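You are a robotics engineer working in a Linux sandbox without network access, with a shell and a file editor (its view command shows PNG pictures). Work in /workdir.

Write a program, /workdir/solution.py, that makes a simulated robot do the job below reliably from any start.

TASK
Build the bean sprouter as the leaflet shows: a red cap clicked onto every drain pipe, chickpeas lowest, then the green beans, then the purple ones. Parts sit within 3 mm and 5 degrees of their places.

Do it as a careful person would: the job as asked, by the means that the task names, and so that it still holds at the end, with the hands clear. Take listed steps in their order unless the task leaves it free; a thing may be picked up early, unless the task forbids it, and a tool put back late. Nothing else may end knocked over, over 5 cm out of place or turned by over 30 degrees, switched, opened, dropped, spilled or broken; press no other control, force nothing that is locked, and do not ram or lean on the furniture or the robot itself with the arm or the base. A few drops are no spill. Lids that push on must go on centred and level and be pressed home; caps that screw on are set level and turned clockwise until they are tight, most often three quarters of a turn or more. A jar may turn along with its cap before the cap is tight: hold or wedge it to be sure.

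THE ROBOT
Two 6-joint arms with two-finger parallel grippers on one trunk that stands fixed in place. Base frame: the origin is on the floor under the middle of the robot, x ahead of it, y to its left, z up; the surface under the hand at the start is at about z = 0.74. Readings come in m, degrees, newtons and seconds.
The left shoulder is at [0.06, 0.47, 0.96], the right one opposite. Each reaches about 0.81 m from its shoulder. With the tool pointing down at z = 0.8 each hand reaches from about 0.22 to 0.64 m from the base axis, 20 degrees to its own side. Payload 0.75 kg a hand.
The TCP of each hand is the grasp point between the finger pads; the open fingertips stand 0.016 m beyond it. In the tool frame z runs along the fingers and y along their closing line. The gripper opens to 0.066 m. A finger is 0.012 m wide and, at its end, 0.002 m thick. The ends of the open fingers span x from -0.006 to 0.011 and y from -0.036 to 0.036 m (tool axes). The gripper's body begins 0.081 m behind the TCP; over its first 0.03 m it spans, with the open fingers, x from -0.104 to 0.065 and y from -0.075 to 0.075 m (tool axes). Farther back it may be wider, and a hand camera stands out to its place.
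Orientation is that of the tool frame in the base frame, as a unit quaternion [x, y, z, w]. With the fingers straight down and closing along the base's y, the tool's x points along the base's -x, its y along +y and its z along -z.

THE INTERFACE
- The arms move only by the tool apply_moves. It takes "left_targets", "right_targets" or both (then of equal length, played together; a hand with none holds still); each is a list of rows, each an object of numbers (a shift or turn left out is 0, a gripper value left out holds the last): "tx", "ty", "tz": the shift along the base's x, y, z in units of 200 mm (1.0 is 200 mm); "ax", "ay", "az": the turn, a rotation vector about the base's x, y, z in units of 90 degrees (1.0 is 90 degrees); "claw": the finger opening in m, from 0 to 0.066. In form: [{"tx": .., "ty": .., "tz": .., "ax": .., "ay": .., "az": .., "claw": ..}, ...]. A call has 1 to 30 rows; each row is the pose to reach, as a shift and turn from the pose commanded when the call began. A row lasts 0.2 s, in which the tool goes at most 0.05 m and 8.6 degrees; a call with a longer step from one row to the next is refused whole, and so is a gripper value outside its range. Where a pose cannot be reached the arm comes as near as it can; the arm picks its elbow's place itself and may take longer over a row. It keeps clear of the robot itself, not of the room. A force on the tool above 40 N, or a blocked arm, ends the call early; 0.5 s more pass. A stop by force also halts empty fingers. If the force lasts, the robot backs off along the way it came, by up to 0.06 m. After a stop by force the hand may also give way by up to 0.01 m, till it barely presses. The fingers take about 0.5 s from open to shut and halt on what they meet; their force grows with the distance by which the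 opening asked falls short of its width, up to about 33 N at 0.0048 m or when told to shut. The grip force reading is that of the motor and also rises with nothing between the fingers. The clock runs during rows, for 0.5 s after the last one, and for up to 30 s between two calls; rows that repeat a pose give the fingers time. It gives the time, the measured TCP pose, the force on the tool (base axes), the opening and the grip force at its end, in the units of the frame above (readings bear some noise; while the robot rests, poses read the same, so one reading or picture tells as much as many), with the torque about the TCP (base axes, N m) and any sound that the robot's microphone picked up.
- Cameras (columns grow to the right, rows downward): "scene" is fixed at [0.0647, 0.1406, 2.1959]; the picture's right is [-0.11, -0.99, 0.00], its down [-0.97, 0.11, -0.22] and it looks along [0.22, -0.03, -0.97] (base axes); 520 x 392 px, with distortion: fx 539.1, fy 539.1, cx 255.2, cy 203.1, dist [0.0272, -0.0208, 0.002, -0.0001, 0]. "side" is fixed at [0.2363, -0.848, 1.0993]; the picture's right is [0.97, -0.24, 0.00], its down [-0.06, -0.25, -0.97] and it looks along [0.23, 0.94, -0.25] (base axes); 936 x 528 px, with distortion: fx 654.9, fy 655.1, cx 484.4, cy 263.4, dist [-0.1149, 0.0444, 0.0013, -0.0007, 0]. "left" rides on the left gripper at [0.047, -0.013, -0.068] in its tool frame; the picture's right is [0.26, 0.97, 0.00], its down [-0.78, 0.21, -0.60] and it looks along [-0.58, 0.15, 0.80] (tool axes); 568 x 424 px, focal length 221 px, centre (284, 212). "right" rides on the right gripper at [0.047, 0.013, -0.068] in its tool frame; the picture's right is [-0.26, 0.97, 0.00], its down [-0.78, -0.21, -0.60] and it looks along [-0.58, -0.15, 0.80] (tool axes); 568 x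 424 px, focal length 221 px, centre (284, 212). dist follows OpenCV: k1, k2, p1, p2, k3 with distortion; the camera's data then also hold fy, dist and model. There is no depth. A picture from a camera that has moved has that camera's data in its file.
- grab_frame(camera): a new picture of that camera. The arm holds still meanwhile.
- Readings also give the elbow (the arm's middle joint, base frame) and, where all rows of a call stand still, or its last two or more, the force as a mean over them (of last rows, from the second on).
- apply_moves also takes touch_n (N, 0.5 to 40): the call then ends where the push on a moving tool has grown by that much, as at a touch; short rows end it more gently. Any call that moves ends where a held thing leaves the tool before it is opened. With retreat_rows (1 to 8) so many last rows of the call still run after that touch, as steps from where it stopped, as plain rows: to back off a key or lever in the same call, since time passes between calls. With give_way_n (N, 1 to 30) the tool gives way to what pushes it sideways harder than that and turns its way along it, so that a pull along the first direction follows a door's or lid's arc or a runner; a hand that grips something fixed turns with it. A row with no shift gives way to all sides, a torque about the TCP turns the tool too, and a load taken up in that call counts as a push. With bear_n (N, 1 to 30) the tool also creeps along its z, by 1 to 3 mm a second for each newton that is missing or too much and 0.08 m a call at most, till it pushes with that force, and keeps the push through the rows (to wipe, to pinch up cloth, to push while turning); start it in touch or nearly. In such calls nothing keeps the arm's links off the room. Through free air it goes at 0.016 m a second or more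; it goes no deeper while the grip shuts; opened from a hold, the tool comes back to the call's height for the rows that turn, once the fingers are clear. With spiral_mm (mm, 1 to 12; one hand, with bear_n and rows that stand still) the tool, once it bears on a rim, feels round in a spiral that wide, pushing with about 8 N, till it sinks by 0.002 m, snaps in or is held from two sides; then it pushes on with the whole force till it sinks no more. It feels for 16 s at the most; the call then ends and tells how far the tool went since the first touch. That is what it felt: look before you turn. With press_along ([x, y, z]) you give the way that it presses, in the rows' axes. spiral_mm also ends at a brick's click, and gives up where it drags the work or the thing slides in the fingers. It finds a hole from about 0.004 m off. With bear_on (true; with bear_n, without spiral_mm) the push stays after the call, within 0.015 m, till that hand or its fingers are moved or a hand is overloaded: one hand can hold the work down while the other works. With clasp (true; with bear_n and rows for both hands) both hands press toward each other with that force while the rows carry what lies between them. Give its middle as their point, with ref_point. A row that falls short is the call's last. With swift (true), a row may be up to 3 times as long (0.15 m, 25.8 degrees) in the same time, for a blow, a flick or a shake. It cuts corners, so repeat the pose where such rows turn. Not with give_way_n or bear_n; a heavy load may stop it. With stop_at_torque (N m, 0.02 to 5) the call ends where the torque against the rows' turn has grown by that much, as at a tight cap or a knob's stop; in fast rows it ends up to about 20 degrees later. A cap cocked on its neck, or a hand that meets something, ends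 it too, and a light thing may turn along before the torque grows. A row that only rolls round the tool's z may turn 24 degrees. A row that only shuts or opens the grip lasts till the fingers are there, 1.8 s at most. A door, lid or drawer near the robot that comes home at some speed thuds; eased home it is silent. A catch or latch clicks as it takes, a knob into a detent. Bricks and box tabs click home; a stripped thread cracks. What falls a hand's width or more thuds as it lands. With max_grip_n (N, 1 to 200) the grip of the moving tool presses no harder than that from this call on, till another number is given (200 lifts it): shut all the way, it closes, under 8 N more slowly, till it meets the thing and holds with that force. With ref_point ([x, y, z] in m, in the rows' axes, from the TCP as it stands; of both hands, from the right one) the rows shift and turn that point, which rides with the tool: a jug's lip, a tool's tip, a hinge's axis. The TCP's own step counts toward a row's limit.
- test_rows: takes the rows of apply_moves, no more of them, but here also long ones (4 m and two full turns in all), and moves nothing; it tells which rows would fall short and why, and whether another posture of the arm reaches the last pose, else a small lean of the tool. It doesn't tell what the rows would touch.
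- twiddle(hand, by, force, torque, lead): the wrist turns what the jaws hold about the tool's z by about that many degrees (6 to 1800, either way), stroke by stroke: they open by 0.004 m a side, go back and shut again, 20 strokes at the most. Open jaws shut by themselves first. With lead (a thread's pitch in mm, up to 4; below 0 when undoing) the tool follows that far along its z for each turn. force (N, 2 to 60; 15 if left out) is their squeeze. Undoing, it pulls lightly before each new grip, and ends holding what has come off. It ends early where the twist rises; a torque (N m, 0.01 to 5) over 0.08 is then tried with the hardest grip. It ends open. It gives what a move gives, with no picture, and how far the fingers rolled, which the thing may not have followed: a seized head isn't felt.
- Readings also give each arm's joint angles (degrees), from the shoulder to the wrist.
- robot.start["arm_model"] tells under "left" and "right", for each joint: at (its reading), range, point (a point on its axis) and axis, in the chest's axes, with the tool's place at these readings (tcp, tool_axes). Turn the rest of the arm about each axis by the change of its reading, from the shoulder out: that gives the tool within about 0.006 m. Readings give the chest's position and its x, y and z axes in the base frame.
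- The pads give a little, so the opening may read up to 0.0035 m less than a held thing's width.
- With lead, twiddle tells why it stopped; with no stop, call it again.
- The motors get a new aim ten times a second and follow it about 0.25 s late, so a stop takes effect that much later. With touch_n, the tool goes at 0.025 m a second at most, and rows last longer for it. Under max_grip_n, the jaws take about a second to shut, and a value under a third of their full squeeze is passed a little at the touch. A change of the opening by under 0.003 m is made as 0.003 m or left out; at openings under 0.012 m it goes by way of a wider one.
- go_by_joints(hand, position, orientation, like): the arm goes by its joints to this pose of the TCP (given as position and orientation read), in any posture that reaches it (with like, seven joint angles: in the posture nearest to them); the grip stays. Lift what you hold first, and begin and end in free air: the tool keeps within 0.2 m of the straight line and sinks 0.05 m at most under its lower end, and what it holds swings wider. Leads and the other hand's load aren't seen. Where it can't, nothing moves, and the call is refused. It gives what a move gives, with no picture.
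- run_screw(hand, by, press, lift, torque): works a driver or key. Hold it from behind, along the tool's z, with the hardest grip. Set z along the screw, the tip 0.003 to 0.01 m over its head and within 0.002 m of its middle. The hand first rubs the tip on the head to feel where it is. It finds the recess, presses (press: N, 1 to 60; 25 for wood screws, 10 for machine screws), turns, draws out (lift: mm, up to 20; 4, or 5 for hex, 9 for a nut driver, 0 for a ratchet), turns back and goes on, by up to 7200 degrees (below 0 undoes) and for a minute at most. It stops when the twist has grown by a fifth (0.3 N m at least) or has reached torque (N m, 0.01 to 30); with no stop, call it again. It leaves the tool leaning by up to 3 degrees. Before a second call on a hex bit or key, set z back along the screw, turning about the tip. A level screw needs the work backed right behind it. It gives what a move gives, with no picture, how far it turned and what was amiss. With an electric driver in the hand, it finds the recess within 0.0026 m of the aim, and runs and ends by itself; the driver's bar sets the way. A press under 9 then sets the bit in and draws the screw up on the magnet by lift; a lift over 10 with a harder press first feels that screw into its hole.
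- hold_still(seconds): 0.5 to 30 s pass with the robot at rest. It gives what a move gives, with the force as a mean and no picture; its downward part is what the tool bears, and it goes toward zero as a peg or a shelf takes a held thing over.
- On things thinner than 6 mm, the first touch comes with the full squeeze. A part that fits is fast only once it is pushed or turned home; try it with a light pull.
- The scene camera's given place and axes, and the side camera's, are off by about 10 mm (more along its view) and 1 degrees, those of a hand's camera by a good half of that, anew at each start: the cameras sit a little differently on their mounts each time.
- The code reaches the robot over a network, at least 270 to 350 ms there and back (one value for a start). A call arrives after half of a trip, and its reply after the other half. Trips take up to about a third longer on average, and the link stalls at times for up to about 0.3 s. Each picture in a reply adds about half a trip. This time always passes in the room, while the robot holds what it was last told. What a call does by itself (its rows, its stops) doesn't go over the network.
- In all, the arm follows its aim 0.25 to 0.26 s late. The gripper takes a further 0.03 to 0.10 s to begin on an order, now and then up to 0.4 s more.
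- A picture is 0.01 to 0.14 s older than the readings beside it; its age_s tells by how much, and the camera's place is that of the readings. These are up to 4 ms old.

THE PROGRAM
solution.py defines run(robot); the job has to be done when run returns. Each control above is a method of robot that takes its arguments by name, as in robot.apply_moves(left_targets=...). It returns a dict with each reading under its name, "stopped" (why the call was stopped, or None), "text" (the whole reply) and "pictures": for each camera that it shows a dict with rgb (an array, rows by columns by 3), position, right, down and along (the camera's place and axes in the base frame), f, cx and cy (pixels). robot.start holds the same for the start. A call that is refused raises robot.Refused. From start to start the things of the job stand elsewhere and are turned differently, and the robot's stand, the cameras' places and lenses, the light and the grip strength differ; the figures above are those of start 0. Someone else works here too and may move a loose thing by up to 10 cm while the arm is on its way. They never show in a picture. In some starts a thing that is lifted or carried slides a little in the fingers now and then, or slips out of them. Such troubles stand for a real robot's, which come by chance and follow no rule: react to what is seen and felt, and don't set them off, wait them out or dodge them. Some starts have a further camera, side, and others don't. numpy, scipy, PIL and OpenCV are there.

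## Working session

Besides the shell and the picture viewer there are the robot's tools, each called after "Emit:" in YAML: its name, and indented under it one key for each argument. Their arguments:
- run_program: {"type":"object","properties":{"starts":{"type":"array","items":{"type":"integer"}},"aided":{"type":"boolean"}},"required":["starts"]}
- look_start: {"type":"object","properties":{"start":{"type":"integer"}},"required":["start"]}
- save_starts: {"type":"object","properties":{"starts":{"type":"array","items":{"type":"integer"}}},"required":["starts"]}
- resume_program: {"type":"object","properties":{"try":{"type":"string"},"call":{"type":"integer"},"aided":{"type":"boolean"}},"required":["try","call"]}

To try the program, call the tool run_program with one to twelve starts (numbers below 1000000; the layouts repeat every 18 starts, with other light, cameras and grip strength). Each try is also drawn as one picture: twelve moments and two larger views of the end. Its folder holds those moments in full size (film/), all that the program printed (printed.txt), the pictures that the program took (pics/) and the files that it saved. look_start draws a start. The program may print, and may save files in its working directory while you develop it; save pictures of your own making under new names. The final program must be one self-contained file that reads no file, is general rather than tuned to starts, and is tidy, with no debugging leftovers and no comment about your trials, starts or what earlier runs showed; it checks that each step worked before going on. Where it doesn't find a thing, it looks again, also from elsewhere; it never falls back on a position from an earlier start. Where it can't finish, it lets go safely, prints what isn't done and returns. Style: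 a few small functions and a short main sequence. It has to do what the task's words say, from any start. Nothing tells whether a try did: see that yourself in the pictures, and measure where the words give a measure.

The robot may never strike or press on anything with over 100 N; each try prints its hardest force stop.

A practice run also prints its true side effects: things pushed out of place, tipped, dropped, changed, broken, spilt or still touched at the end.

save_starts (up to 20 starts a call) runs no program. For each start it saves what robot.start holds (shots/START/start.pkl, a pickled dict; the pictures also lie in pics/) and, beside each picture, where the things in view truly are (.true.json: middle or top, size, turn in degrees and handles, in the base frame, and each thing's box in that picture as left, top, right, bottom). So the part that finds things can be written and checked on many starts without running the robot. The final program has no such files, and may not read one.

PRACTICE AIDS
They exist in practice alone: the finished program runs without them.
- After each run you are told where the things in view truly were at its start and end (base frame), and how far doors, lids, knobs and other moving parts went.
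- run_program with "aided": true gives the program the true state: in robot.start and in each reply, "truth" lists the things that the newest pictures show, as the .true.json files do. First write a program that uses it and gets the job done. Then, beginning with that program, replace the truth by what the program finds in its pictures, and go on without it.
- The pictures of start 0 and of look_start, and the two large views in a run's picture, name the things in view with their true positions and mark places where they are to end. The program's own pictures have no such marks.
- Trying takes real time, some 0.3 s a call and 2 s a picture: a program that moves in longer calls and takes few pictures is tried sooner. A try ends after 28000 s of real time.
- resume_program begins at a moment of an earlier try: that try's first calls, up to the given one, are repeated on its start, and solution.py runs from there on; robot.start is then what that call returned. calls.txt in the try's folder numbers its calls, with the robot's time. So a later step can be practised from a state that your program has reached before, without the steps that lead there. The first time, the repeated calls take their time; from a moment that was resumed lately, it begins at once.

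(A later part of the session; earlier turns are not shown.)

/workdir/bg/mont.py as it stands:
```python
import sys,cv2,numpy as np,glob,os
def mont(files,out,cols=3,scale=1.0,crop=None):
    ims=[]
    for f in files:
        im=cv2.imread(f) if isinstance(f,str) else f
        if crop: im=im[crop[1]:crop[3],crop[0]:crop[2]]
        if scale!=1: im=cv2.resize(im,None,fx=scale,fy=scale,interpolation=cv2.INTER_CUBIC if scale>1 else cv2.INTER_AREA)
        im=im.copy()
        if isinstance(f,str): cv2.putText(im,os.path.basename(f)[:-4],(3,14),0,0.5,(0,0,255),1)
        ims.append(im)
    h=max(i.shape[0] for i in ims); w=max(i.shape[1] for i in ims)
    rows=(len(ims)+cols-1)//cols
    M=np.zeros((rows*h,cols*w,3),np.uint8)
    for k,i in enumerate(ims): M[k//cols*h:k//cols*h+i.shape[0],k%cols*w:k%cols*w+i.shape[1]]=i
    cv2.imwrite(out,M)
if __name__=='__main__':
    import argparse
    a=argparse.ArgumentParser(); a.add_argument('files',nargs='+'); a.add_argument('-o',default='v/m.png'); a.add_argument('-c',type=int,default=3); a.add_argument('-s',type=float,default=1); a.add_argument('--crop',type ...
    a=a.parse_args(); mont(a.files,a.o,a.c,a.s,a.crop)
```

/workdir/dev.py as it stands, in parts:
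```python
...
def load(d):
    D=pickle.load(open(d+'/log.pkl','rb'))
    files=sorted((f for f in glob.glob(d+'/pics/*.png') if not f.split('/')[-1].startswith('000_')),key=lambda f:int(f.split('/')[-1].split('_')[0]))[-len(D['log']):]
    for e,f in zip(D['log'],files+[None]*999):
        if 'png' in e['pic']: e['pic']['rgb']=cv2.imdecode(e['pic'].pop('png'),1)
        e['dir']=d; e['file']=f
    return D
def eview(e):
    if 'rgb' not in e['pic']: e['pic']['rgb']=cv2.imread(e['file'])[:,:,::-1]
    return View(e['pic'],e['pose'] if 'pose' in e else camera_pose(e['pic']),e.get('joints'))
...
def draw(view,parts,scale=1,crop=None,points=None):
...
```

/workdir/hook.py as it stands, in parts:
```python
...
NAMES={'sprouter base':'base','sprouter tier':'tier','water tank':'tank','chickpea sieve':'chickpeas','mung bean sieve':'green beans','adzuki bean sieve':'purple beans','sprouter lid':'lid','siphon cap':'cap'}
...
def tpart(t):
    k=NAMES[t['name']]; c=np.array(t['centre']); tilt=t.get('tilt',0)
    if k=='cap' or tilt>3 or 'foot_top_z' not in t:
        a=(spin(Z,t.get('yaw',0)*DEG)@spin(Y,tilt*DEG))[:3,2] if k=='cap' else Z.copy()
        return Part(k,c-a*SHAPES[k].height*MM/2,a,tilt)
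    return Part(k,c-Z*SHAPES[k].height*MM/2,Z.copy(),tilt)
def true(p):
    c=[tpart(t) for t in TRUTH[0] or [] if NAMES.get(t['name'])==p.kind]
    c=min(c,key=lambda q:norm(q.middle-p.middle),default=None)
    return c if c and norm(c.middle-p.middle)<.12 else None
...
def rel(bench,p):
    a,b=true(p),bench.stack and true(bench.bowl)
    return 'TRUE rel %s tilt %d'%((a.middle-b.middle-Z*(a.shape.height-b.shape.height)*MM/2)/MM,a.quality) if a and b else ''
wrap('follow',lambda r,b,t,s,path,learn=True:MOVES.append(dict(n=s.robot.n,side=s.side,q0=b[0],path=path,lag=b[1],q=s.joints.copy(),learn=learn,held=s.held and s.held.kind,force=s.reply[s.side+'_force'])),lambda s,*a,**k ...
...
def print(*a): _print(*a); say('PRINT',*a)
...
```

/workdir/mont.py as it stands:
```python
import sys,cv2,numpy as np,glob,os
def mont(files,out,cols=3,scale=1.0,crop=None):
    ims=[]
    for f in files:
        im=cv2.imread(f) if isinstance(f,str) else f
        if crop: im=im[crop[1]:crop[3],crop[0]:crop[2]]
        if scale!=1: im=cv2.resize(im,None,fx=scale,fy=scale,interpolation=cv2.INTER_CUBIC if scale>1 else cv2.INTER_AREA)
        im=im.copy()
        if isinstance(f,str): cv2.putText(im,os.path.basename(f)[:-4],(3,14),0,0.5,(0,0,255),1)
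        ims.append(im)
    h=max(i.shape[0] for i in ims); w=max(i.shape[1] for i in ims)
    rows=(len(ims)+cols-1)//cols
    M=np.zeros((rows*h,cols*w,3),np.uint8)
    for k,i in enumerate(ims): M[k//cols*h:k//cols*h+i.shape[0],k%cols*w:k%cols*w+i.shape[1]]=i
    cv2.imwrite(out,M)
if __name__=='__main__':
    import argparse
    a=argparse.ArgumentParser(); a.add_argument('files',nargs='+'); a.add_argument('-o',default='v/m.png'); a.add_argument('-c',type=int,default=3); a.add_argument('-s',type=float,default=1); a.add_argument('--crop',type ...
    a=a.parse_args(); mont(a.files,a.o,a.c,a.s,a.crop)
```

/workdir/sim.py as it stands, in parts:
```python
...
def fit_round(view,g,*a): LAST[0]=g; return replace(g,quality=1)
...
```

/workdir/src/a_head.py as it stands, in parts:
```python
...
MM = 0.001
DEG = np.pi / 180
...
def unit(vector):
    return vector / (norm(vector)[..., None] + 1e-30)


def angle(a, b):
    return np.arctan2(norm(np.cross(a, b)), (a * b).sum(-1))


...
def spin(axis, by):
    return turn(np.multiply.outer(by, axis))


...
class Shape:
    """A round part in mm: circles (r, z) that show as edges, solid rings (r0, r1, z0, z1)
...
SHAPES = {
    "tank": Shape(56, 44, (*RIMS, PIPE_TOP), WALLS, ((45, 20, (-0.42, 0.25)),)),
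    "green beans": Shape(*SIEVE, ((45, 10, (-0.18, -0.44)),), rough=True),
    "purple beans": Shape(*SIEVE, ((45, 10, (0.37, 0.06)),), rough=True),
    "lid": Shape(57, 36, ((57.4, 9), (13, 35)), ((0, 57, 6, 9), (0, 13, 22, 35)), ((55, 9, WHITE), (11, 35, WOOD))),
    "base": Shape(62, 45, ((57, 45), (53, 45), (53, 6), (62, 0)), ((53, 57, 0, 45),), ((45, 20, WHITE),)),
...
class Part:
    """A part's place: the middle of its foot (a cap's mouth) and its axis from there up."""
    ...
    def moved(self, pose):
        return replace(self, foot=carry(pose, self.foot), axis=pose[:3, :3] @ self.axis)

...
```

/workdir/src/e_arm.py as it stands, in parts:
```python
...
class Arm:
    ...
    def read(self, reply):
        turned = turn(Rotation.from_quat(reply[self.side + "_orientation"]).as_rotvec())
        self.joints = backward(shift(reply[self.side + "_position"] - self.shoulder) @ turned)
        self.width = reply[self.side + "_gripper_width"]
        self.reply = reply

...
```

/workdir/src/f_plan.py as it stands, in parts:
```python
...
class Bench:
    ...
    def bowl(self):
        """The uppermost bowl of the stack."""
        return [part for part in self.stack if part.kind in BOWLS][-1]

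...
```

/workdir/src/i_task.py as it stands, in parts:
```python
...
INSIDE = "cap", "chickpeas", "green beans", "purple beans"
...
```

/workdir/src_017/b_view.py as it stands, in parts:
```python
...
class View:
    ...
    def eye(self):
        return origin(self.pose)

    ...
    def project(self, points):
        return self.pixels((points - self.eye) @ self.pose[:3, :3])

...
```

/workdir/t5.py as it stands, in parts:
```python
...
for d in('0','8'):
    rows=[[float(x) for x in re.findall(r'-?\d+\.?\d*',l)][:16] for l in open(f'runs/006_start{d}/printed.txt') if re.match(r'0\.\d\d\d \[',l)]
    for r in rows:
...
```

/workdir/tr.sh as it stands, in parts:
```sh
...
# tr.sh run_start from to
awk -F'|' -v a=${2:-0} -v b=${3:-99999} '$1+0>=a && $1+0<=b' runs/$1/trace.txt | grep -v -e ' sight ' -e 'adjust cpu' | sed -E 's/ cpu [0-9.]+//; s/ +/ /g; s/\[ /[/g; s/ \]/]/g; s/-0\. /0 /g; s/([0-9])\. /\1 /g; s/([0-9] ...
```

View /workdir/v/m.png

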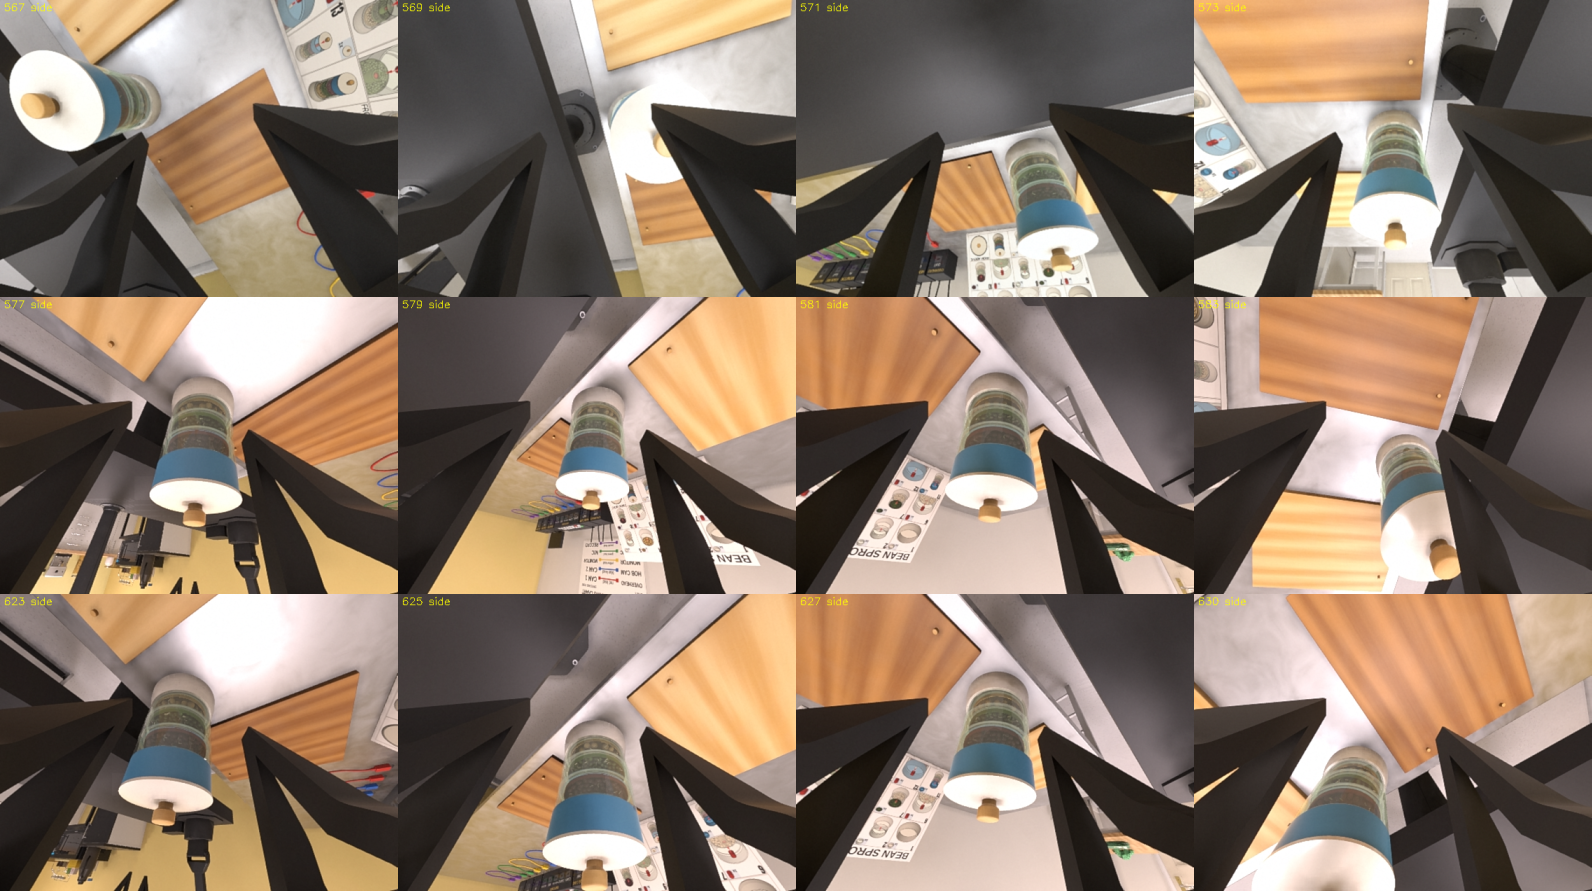

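```bash
cd /workdir && export OMP_NUM_THREADS=1 OPENBLAS_NUM_THREADS=1; cat > t45.py <<'E'
exec(open('dev.py').read())
import re
np.set_printoptions(precision=1,sign=' ')
f=lambda d:'(%4.1f,%4.1f)'%tuple(d[:2]/MM)
for d in sys.argv[1:]:
    D=load('runs/'+d); L=D['log']; tr=open('runs/'+d+'/trace.txt').read().splitlines(); print(d)
    for i,e in enumerate(L):
        if e['tag']!='line_up' or L[i+1]['tag']=='line_up' or not e.get('fit'): continue
        held=Part(**e['held']).moved(e['tool']); 
        ln=[l for l in tr if l.startswith('%d|'%e['n']) and ' line ' in l][0]
        num=lambda s:np.array(re.findall(r'-?\d+\.?\d*',s),float)*MM
        if 'TRUE rel' not in ln: continue
        rel=num(ln.split('TRUE rel')[1].split(']')[0]); est=num(ln.split('est')[1]); rl=[l for l in tr if 'release' in l and int(l.split('|')[0])>e['n']][0]
        if int(rl.split('|')[0])>L[i+1]['n']: continue
        rest=num(rl.split('array(')[2].split(')')[0]); bowl=Part(**e['guess']); TRUTH[0]=e['truth']; b0=true(bowl); TRUTH[0]=L[i+1]['truth']; b1=true(bowl)
        p1=true(replace(held,foot=bowl.foot+Z*(.004 if held.kind in INSIDE else .038),axis=Z))
        if not(b0 and b1 and p1): continue
        yaw=np.arctan2(e['tool'][1,0],e['tool'][0,0]); R=spin(Z,-yaw)[:3,:3]; fin=p1.middle-b0.middle
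        print(' %3d %s %-5s yaw %4.0f t%2.0f q%.2f vis'%(e['n'],e['cam'][0],held.kind[:5],yaw/DEG,angle(e['tool'][:3,2],-Z)/DEG,e['fit']['quality']),f(rel-est),'arm',f(rest),'final',f(fin),'rest',f(fin-rest-(rel-est)),'bowl',f(b1.middle-b0.middle),'| tool',f(R@(rel-est)),f(R@fin))
E
python3 t45.py 019_start55 019_start56 019_start63 019_start64
```

```text
019_start55
  96 l tier  yaw   12 t 0 q0.61 vis (-0.1, 0.9) arm ( 1.2,-1.4) final ( 0.0,-1.0) rest (-1.1,-0.5) bowl (-1.0, 0.0) | tool ( 0.1, 0.9) (-0.2,-1.0)
 140 l cap   yaw   63 t12 q0.60 vis (-0.2, 1.0) arm (-3.2, 2.9) final (-3.0, 3.0) rest ( 0.4,-0.9) bowl (-3.0, 3.0) | tool ( 0.8, 0.6) ( 1.3, 4.0)
 173 r chick yaw   91 t11 q0.70 vis (-0.2, 0.8) arm ( 0.1, 1.4) final ( 0.0, 2.0) rest ( 0.1,-0.2) bowl ( 1.0, 1.0) | tool ( 0.8, 0.2) ( 2.0,-0.0)
 198 l tier  yaw  144 t 1 q0.51 vis (-0.6,-0.2) arm (-0.1,-0.3) final (-1.0, 0.0) rest (-0.3, 0.5) bowl (-1.0,-1.0) | tool ( 0.4, 0.5) ( 0.8, 0.6)
 258 r cap   yaw   26 t11 q0.60 vis (-0.1, 0.3) arm (-0.9, 0.2) final ( 0.0, 0.0) rest ( 1.0,-0.5) bowl ( 0.0, 0.0) | tool ( 0.0, 0.3) ( 0.0, 0.0)
 282 r green yaw -109 t10 q0.50 vis (-0.4,-0.3) arm ( 0.9, 1.7) final ( 0.0, 1.0) rest (-0.5,-0.4) bowl ( 0.0, 0.0) | tool ( 0.4,-0.3) (-0.9,-0.3)
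 310 l tier  yaw  157 t 1 q0.48 vis (-0.4,-0.1) arm ( 0.7, 0.1) final ( 0.0,-1.0) rest (-0.3,-1.0) bowl (-1.0, 0.0) | tool ( 0.3, 0.2) (-0.4, 0.9)
 353 l cap   yaw   24 t 1 q0.60 vis (-0.4, 1.5) arm (-1.6, 1.3) final (-1.0, 2.0) rest ( 1.0,-0.8) bowl (-1.0, 2.0) | tool ( 0.3, 1.5) (-0.1, 2.2)
 383 r purpl yaw -115 t11 q0.55 vis ( 0.1, 1.8) arm ( 1.2, 2.0) final ( 1.0, 2.0) rest (-0.3,-1.8) bowl ( 1.0, 1.0) | tool (-1.7,-0.7) (-2.2, 0.1)
 423 l purpl yaw   76 t 1 q0.64 vis ( 0.3, 0.7) arm ( 1.8,-1.1) final ( 1.0,-1.0) rest (-1.1,-0.6) bowl ( 1.0, 0.0) | tool ( 0.8,-0.1) (-0.7,-1.2)
 449 l tank  yaw  142 t 5 q0.00 vis (-0.3, 0.8) arm (-0.4,-2.6) final (-1.0,-1.0) rest (-0.3, 0.8) bowl ( 1.0, 1.0) | tool ( 0.7,-0.4) ( 0.2, 1.4)
 484 l tank  yaw  125 t 0 q0.00 vis ( 0.6, 0.4) arm (-0.4,-0.8) final ( 0.0, 0.0) rest (-0.2, 0.4) bowl (-1.0,-1.0) | tool (-0.0,-0.7) ( 0.0, 0.0)
 527 r cap   yaw -104 t11 q0.75 vis (-0.7,-0.6) arm (-1.1,-2.1) final ( 0.0, 0.0) rest ( 1.8, 2.7) bowl ( 0.0, 0.0) | tool ( 0.8,-0.5) ( 0.0, 0.0)
 557 r lid   yaw  -98 t21 q0.00 vis (-0.7,-0.2) arm ( 0.6, 0.6) final ( 0.0, 0.0) rest ( 0.1,-0.4) bowl ( 0.0, 0.0) | tool ( 0.3,-0.7) ( 0.0, 0.0)
019_start56
  92 l tier  yaw  165 t 3 q0.59 vis (-0.5, 0.9) arm ( 0.9,-0.9) final (-1.0, 0.0) rest (-1.4, 0.0) bowl (-1.0, 2.0) | tool ( 0.7,-0.7) ( 1.0, 0.3)
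 127 l tier  yaw  151 t 2 q0.60 vis (-1.7, 2.8) arm ( 0.2,-2.3) final (-3.0, 1.0) rest (-1.5, 0.5) bowl (-1.0, 3.0) | tool ( 2.8,-1.6) ( 3.1, 0.6)
 163 l tier  yaw  152 t 2 q0.59 vis (-0.9, 4.7) arm ( 0.4,-0.7) final ( 0.0, 2.0) rest ( 0.5,-2.0) bowl ( 0.0, 1.0) | tool ( 3.0,-3.7) ( 0.9,-1.8)
 205 l cap   yaw   30 t 3 q0.58 vis ( 0.1, 1.4) arm (-0.7, 0.2) final ( 0.0, 1.0) rest ( 0.6,-0.6) bowl ( 0.0, 1.0) | tool ( 0.8, 1.2) ( 0.5, 0.9)
 228 r chick yaw   91 t10 q0.68 vis (-0.4, 0.9) arm ( 0.9, 1.0) final ( 1.0, 1.0) rest ( 0.5,-0.9) bowl ( 0.0, 0.0) | tool ( 0.9, 0.4) ( 1.0,-1.0)
 277 l tier  yaw   60 t 0 q0.64 vis ( 0.7,-1.9) arm ( 1.9,-2.4) final ( 3.0,-4.0) rest ( 0.4, 0.3) bowl ( 2.0,-3.0) | tool (-1.3,-1.6) (-2.0,-4.6)
 321 l cap   yaw  161 t 2 q0.61 vis (-1.2, 0.6) arm ( 0.1, 0.9) final ( 0.0, 1.0) rest ( 1.1,-0.5) bowl ( 0.0, 1.0) | tool ( 1.3,-0.2) ( 0.3,-0.9)
 346 r green yaw -109 t 9 q0.52 vis (-1.0,-1.3) arm ( 1.1, 1.0) final ( 0.0,-1.0) rest (-0.1,-0.7) bowl (-1.0,-1.0) | tool ( 1.6,-0.5) ( 0.9, 0.3)
 372 l tier  yaw  149 t 0 q0.61 vis ( 0.1, 0.3) arm ( 2.0,-0.9) final ( 1.0,-1.0) rest (-1.1,-0.4) bowl ( 0.0, 0.0) | tool ( 0.1,-0.3) (-1.4, 0.3)
 414 r cap   yaw -149 t12 q0.63 vis (-0.3,-0.1) arm (-1.0,-0.2) final ( 0.0, 0.0) rest ( 1.3, 0.3) bowl ( 0.0, 0.0) | tool ( 0.3,-0.1) ( 0.0, 0.0)
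 445 r purpl yaw -110 t12 q0.50 vis ( 0.6, 0.3) arm ( 0.6, 1.3) final ( 1.0, 1.0) rest (-0.2,-0.6) bowl ( 0.0, 0.0) | tool (-0.5, 0.5) (-1.3, 0.6)
 469 l tank  yaw  145 t 1 q0.00 vis ( 0.3, 0.3) arm ( 0.3,-0.7) final ( 0.0, 0.0) rest (-0.6, 0.4) bowl (-1.0, 1.0) | tool (-0.1,-0.4) ( 0.0, 0.0)
 526 r cap   yaw -100 t11 q0.73 vis (-0.1, 0.2) arm (-1.0,-2.4) final ( 0.0, 1.0) rest ( 1.1, 3.2) bowl ( 0.0, 1.0) | tool (-0.2,-0.1) (-1.0,-0.2)
 550 r lid   yaw   30 t19 q0.00 vis ( 1.1, 0.3) arm (-0.6, 0.8) final ( 1.0, 1.0) rest ( 0.5,-0.1) bowl ( 1.0, 1.0) | tool ( 1.1,-0.3) ( 1.4, 0.4)
019_start63
  95 l tier  yaw   19 t 0 q0.64 vis ( 0.5, 0.6) arm ( 0.3,-0.4) final ( 1.0, 0.0) rest ( 0.2,-0.2) bowl ( 0.0, 1.0) | tool ( 0.7, 0.4) ( 0.9,-0.3)
 154 r cap   yaw  -65 t12 q0.63 vis ( 0.1,-0.8) arm (-0.5, 0.4) final (-1.0, 0.0) rest (-0.6, 0.4) bowl (-1.0, 0.0) | tool ( 0.8,-0.2) (-0.4,-0.9)
 185 r chick yaw -114 t 0 q0.68 vis ( 0.7,-0.4) arm (-0.8, 1.8) final ( 0.0, 2.0) rest ( 0.1, 0.6) bowl ( 0.0, 1.0) | tool ( 0.1, 0.8) (-1.8,-0.8)
 209 l tier  yaw   25 t 0 q0.63 vis ( 0.3, 0.0) arm ( 0.6,-0.4) final ( 0.0,-1.0) rest (-0.9,-0.6) bowl ( 0.0, 0.0) | tool ( 0.3,-0.1) (-0.4,-0.9)
 251 l cap   yaw   46 t 1 q0.64 vis ( 0.2, 0.6) arm (-1.1, 0.7) final (-1.0, 0.0) rest (-0.1,-1.3) bowl (-1.0, 0.0) | tool ( 0.6, 0.3) (-0.7, 0.7)
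 275 r green yaw -128 t 1 q0.64 vis ( 0.4, 0.5) arm (-0.1, 1.2) final ( 0.0, 3.0) rest (-0.3, 1.3) bowl ( 1.0, 1.0) | tool (-0.6, 0.0) (-2.4,-1.8)
 299 l tier  yaw  175 t 1 q0.58 vis (-0.2, 0.3) arm ( 2.1,-1.6) final ( 2.0,-1.0) rest ( 0.1, 0.3) bowl ( 1.0,-1.0) | tool ( 0.2,-0.3) (-2.1, 0.8)
 343 r cap   yaw  -32 t 1 q0.63 vis ( 1.2,-0.1) arm (-0.7,-0.0) final ( 0.0, 0.0) rest (-0.5, 0.1) bowl ( 0.0, 0.0) | tool ( 1.1, 0.6) ( 0.0, 0.0)
 365 r purpl yaw -130 t 2 q0.65 vis ( 1.3, 0.7) arm ( 1.0, 1.1) final ( 2.0, 2.0) rest (-0.3, 0.2) bowl ( 1.0, 1.0) | tool (-1.4, 0.5) (-2.8, 0.2)
 390 l tank  yaw -160 t 0 q0.00 vis (-0.5, 0.7) arm ( 1.5,-0.3) final ( 1.0, 0.0) rest ( 0.0,-0.4) bowl ( 0.0, 0.0) | tool ( 0.2,-0.8) (-0.9, 0.3)
 433 l cap   yaw  -28 t10 q0.80 vis (-0.2, 0.1) arm (-0.6, 0.8) final (-1.0, 1.0) rest (-0.2, 0.1) bowl (-1.0, 1.0) | tool (-0.2,-0.0) (-1.4, 0.4)
 464 r lid   yaw -133 t 0 q0.00 vis (-0.1, 0.5) arm ( 0.7, 1.0) final (-1.0, 0.0) rest (-1.6,-1.5) bowl (-1.0,-1.0) | tool (-0.3,-0.4) ( 0.7,-0.7)
019_start64
  95 l tier  yaw  -20 t20 q0.61 vis ( 0.5, 1.1) arm ( 1.8,-1.0) final ( 2.0, 0.0) rest (-0.3,-0.1) bowl ( 2.0, 1.0) | tool ( 0.1, 1.2) ( 1.9, 0.7)
 133 r tier  yaw  -35 t 1 q0.65 vis ( 0.3,-0.2) arm ( 0.4, 1.1) final ( 1.0, 1.0) rest ( 0.3, 0.1) bowl ( 0.0, 0.0) | tool ( 0.4, 0.0) ( 0.3, 1.4)
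 177 l cap   yaw  129 t22 q0.54 vis (-0.6, 0.3) arm (-0.6, 0.3) final ( 0.0, 0.0) rest ( 1.2,-0.6) bowl ( 0.0, 0.0) | tool ( 0.6, 0.3) ( 0.0, 0.0)
 201 r chick yaw -112 t10 q0.46 vis (-0.7, 0.1) arm ( 1.0,-0.1) final ( 1.0, 0.0) rest ( 0.7, 0.0) bowl ( 0.0,-1.0) | tool ( 0.2,-0.7) (-0.4, 0.9)
 230 l tier  yaw -179 t11 q0.63 vis (-0.5, 1.1) arm ( 1.2,-0.6) final (-1.0, 1.0) rest (-1.7, 0.5) bowl (-1.0, 1.0) | tool ( 0.5,-1.1) ( 1.0,-1.0)
 291 r cap   yaw   95 t 1 q0.64 vis ( 0.0, 0.9) arm ( 0.8, 0.6) final ( 1.0, 1.0) rest ( 0.2,-0.5) bowl ( 1.0, 1.0) | tool ( 0.9,-0.1) ( 0.9,-1.1)
 316 r green yaw -127 t10 q0.49 vis (-0.5,-0.7) arm ( 0.7, 1.6) final ( 0.0, 1.0) rest (-0.2, 0.1) bowl ( 0.0, 1.0) | tool ( 0.9, 0.0) (-0.8,-0.6)
 344 l tier  yaw  134 t22 q0.58 vis (-0.7, 0.3) arm ( 0.2,-1.8) final (-1.0,-1.0) rest (-0.5, 0.5) bowl (-1.0, 1.0) | tool ( 0.7, 0.3) (-0.0, 1.4)
 371 r cap   yaw  165 t 0 q0.51 vis ( 1.1,-3.4) arm (-1.5,-0.2) final ( 0.0,-1.0) rest ( 0.4, 2.6) bowl ( 0.0,-1.0) | tool (-2.0, 3.0) (-0.3, 1.0)
 394 r purpl yaw -129 t 0 q0.54 vis (-0.4, 0.3) arm ( 1.5, 1.9) final ( 1.0, 2.0) rest (-0.1,-0.2) bowl ( 0.0, 1.0) | tool ( 0.0,-0.5) (-2.2,-0.5)
 420 l tank  yaw  155 t20 q0.00 vis (-0.2, 0.1) arm ( 0.5,-0.8) final ( 0.0, 1.0) rest (-0.3, 1.7) bowl (-1.0, 0.0) | tool ( 0.2,-0.0) ( 0.4,-0.9)
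 466 l cap   yaw  121 t21 q0.64 vis ( 0.7,-0.1) arm (-0.8, 1.1) final ( 0.0, 1.0) rest ( 0.1, 0.0) bowl ( 0.0, 1.0) | tool (-0.4,-0.5) ( 0.9,-0.5)
 491 r lid   yaw -127 t 0 q0.00 vis (-0.5,-1.4) arm ( 0.6,-0.0) final ( 0.0,-1.0) rest (-0.1, 0.4) bowl ( 1.0, 0.0) | tool ( 1.4, 0.4) ( 0.8, 0.6)
```

View /workdir/runs/021_start55/film.png

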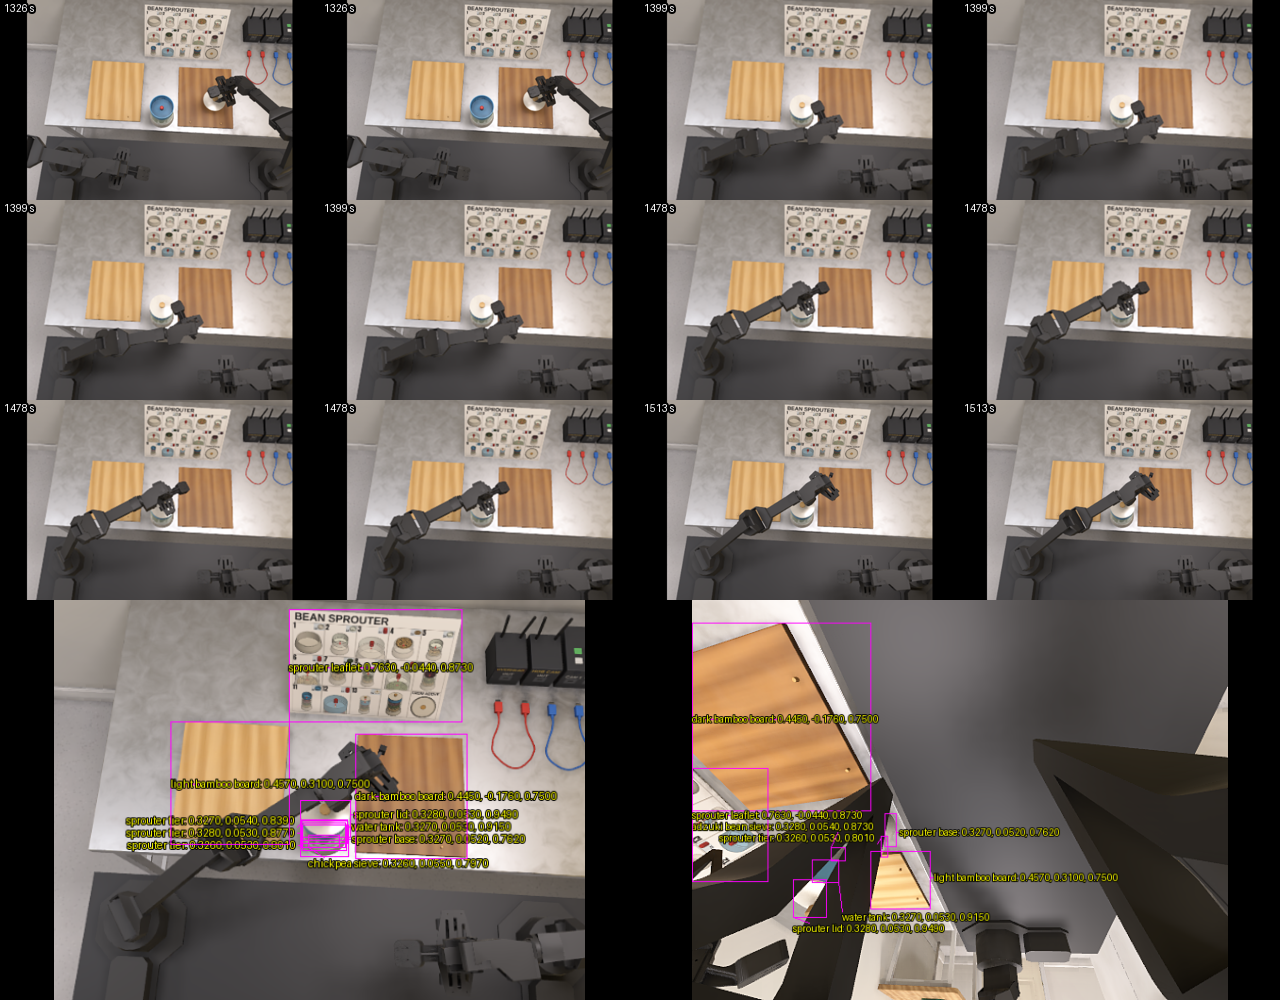

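```bash
cd /workdir && export OMP_NUM_THREADS=1 OPENBLAS_NUM_THREADS=1; cat > t46.py <<'E'
exec(open('dev.py').read())
ims=[]
for d in sys.argv[1:]:
  for e in load('runs/'+d)['log']:
    if e['tag']!='side': continue
    v=eview(e); T=[tpart(t) for t in e['truth'] if t['name'] in NAMES]; b=[t for t in T if t.kind=='base']; k=[t for t in T if t.kind=='lid'][0]; tk=[t for t in T if t.kind=='tank']
    if not b or not tk: continue
    b=b[0]; SHAPES['sp']=Shape(62,200,((57.4,200),(62,0),(57,45),(56,159.4),(13,226)),((0,57,197,200),(0,56,45,197),(0,57,0,45),(0,13,200,226)))
    g=Part('sp',e['stack'][0]['foot'],Z); f=fit_round(v,g,(3*MM,1.5*MM,1.2*DEG)); eye=v.eye-g.middle; az=np.arctan2(eye[1],eye[0]); err=(f.top-f.foot-(k.foot-b.foot))/MM
    print(e['n'],e['cam'][0],'az %4.0f sl %2.0f'%(az/DEG,angle(eye,Z)/DEG),'true',(k.foot-b.foot)[:2]/MM,'err',err[:2],'view',(spin(Z,-az)[:3,:3]@err)[:2],'q%.2f'%f.quality,'foot',(f.foot-b.foot)/MM)
    u=v.project(f.middle).astype(int).clip([110,110],[458,314]); ims.append(draw(v,[f],2,(u[0]-110,u[1]-110,u[0]+110,u[1]+110)))
mont(ims,'v/m.png',4,.9)
E
python3 t46.py 021_start55
```

```text
567 r az  -28 sl 34 true [-1.  3.] err [-0.5 -1.3] view [ 0.2 -1.4] q0.69 foot [0.1 2.9 1.5]
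569 r az  130 sl 14 true [-1.  3.] err [ 1.6 -2.9] view [-3.2  0.6] q0.60 foot [-0.8  5.3  2. ]
571 r az -175 sl 53 true [-1.  3.] err [ 1.4 -3.8] view [-1.1  3.9] q0.66 foot [-1.3  8.6  3.6]
573 r az  -89 sl 43 true [-1.  3.] err [ 4.1 -4.7] view [4.7 4. ] q0.58 foot [-5.2  7.9  3.4]
577 l az   42 sl 49 true [-1.  3.] err [ 2.1 -1.1] view [ 0.8 -2.2] q0.70 foot [-2.8  3.1  2.8]
579 l az  132 sl 50 true [-1.  3.] err [-0.3  0. ] view [0.3 0.2] q0.73 foot [-0.8  1.3  2.3]
581 l az -138 sl 49 true [-1.  3.] err [-1.2 -5.3] view [4.4 3.2] q0.66 foot [-0.8  7.6  1.5]
583 l az  -55 sl 35 true [-1.  3.] err [-0.8 -2. ] view [ 1.2 -1.8] q0.72 foot [-0.8  4.1  2. ]
623 l az   46 sl 50 true [1. 1.] err [ 1.4 -1.5] view [-0.1 -2.1] q0.70 foot [-3.3  2.9  3.2]
625 l az  135 sl 51 true [1. 1.] err [-0.3 -0.8] view [-0.4  0.8] q0.65 foot [-0.9  1.7  1.8]
627 l az -138 sl 49 true [1. 1.] err [-2.  -2.8] view [3.3 0.7] q0.70 foot [-1.1  4.4  2.4]
630 l az  -48 sl 42 true [1. 1.] err [-1.1 -2. ] view [ 0.8 -2.2] q0.70 foot [-1.3  4.3  0.8]
```

```bash
cd /workdir && export OMP_NUM_THREADS=1 OPENBLAS_NUM_THREADS=1; cat > t47.py <<'E'
exec(open('dev.py').read())
import re
N=[];P=[];C=[]
for d in sorted(sum((glob.glob('runs/'+a) for a in sys.argv[1:]),[])):
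    D=load(d); calls={c['n']:c for c in D['calls']}
    for l in open(d+'/trace.txt'):
        n=int(l.split('|')[0]); c=calls.get(n)
        if not c or not(' down ' in l or ' press ' in l): continue
        side='left' if 'left_targets' in c['kw'] else 'right'; p=np.array(c['r'][side+'_position']); r=unit((p-[.06,.47*(1 if side=='left' else -1),0])*[1,1,0])
        o=np.array(re.findall(r'-?\d+\.?\d*',l.split('[')[1].split(']')[0]),float); row=[o@r,o@np.cross(Z,r),o[2]]
        if 'nestle' in c['stack']: N.append(row+[c['r'][side+'_force'][2]])
        elif ' press ' in l and 'push_on' in c['stack']: P.append(row+[float(l.split('press')[1].split()[0])])
        elif 'push_on' in c['stack']: C.append(row+[c['r'][side+'_force'][2]])
for k,R in(('nestle',N),('cap down',C),('press',P)):
    R=np.array(R); print(k,len(R),'mean',R.mean(0),'sd',R.std(0),'radial~z',np.polyfit(R[:,2],R[:,0],1).round(2).tolist(),'res',np.std(R[:,0]-np.polyval(np.polyfit(R[:,2],R[:,0],1),R[:,2])).round(2)); print(np.percentile(R,[5,25,50,75,95],axis=0).T)
E
python3 t47.py '019_*'; grep -n "press\|down\|release" runs/019_start55/trace.txt | sed -n 5,12p | cut -c1-200
```

```text
55:101|266   release (array([329.6,  50.5, 780.1]), array([ 1.2, -1.4, 40.1]), 'F', [0.9, -1.6, -0.4])
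67:122|314    down [ 0.2 -0.   0.8] [ 0.1 -0.3  0.2] False
69:124|318   release (array([350.3, 491.7, 742.6]), array([ 21.9, 439.8, -36.4]), 'F', [-0.8, 0.2, 2.4])
82:142|361    down [-1.4  0.4  0.8] [-0.1 -0.1 -0.3] False
83:143|364    press 12 [-1.5  0.8  0.7] [ 0.1 -0.1 -0.1] False 16.90
84:144|367    press 18 [-1.7  1.1 -1.4] [ 0.2 -0.   0. ] False 16.60
85:145|369    press 22 [-3.1  2.7 -2.8] [ 0.4  0.3 -0.2] False 16.60
87:147|373   release (array([326. ,  53.6, 780.2]), array([-3.2,  2.9,  1.2]), 'F', [-1.8, 2.0, -0.8])Traceback (most recent call last):
  File "/workdir/t47.py", line 10, in <module>
    o=np.array(re.findall(r'-?\d+\.?\d*',l.split('[')[1].split(']')[0]),float); row=[o@r,o@np.cross(Z,r),o[2]]
                                         ~~~~~~~~~~~~^^^
IndexError: list index out of range
```

```bash
cd /workdir && export OMP_NUM_THREADS=1 OPENBLAS_NUM_THREADS=1; sed -i "s/if not c or not(/if not c or '[' not in l or not(/" t47.py; python3 t47.py '019_*'; grep -h "press" runs/019_start*/trace.txt | awk '{print $3, $(NF-1)}' | sort | uniq -c; sed -n 82,96p runs/019_start55/trace.txt | cut -c1-200
```

```text
nestle 69 mean [0.9 0.1 2.2 0.2] sd [0.7 0.6 1.4 1.8] radial~z [0.24, 0.38] res 0.67
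[[-0.1  0.4  0.9  1.3  2.1]
 [-0.9 -0.3  0.1  0.6  0.9]
 [ 0.6  1.3  1.8  3.   4.7]
 [-1.6 -1.1 -0.4  1.   4.3]]
cap down 34 mean [0.3 0.  1.2 1.2] sd [0.9 0.8 2.7 3.6] radial~z [0.26, -0.0] res 0.63
[[-1.2 -0.2  0.2  0.7  2.2]
 [-0.9 -0.4 -0.1  0.5  0.9]
 [-0.7  0.   0.3  1.3  9. ]
 [-1.5 -0.4  0.2  1.1 10.1]]
press 67 mean [-0.6 -0.   0.9 15.9] sd [0.9 0.6 2.  3.9] radial~z [0.28, -0.86] res 0.69
[[-2.2 -1.  -0.5 -0.1  0.6]
 [-1.1 -0.4 -0.   0.5  0.9]
 [-2.6 -0.1  0.9  1.8  3.6]
 [12.  12.  18.  18.  22. ]]
     24 12 False
      7 12 True
     12 18 False
     12 18 True
      7 22 False
      5 22 True
      7 25 True
142|361    down [-1.4  0.4  0.8] [-0.1 -0.1 -0.3] False
143|364    press 12 [-1.5  0.8  0.7] [ 0.1 -0.1 -0.1] False 16.90
144|367    press 18 [-1.7  1.1 -1.4] [ 0.2 -0.   0. ] False 16.60
145|369    press 22 [-3.1  2.7 -2.8] [ 0.4  0.3 -0.2] False 16.60
146|371    grip 24.69 24.50
147|373   release (array([326. ,  53.6, 780.2]), array([-3.2,  2.9,  1.2]), 'F', [-1.8, 2.0, -0.8])
151|380    settle 3 [-0.5  0.3  0.1] [ 0.2 -0.1  0. ]
152|382    down [-0.2 -0.2  0.6] [ 0.1  0.1 -0.1] False
153|385   !! apply_moves None ['heard: snap']
153|385    press 25 [-0.4  0.5  2.8] [ 0.  -0.   0.1] True 0.00
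154|388 DONE cap real 617
154|388 STEP chickpeas
160|402   refit right True chickpeas [ 542. -100.  766.] lean 0.8 q 0.91 err [-2.7  3.3 -0.3] tilt 0 moved [-2.8  0.5 -0.3]  cpu 0.84
160|402   plan chickpeas 1.01 right tilt 10
162|406   refit right True tier [325.  55. 804.] lean 0.3 q 0.54 err [-1.1  3.4  3.2] tilt 0 moved [-4.3  4.8  3.2] TRUE rel [0. 0. 0.] tilt 0 cpu 0.32
```

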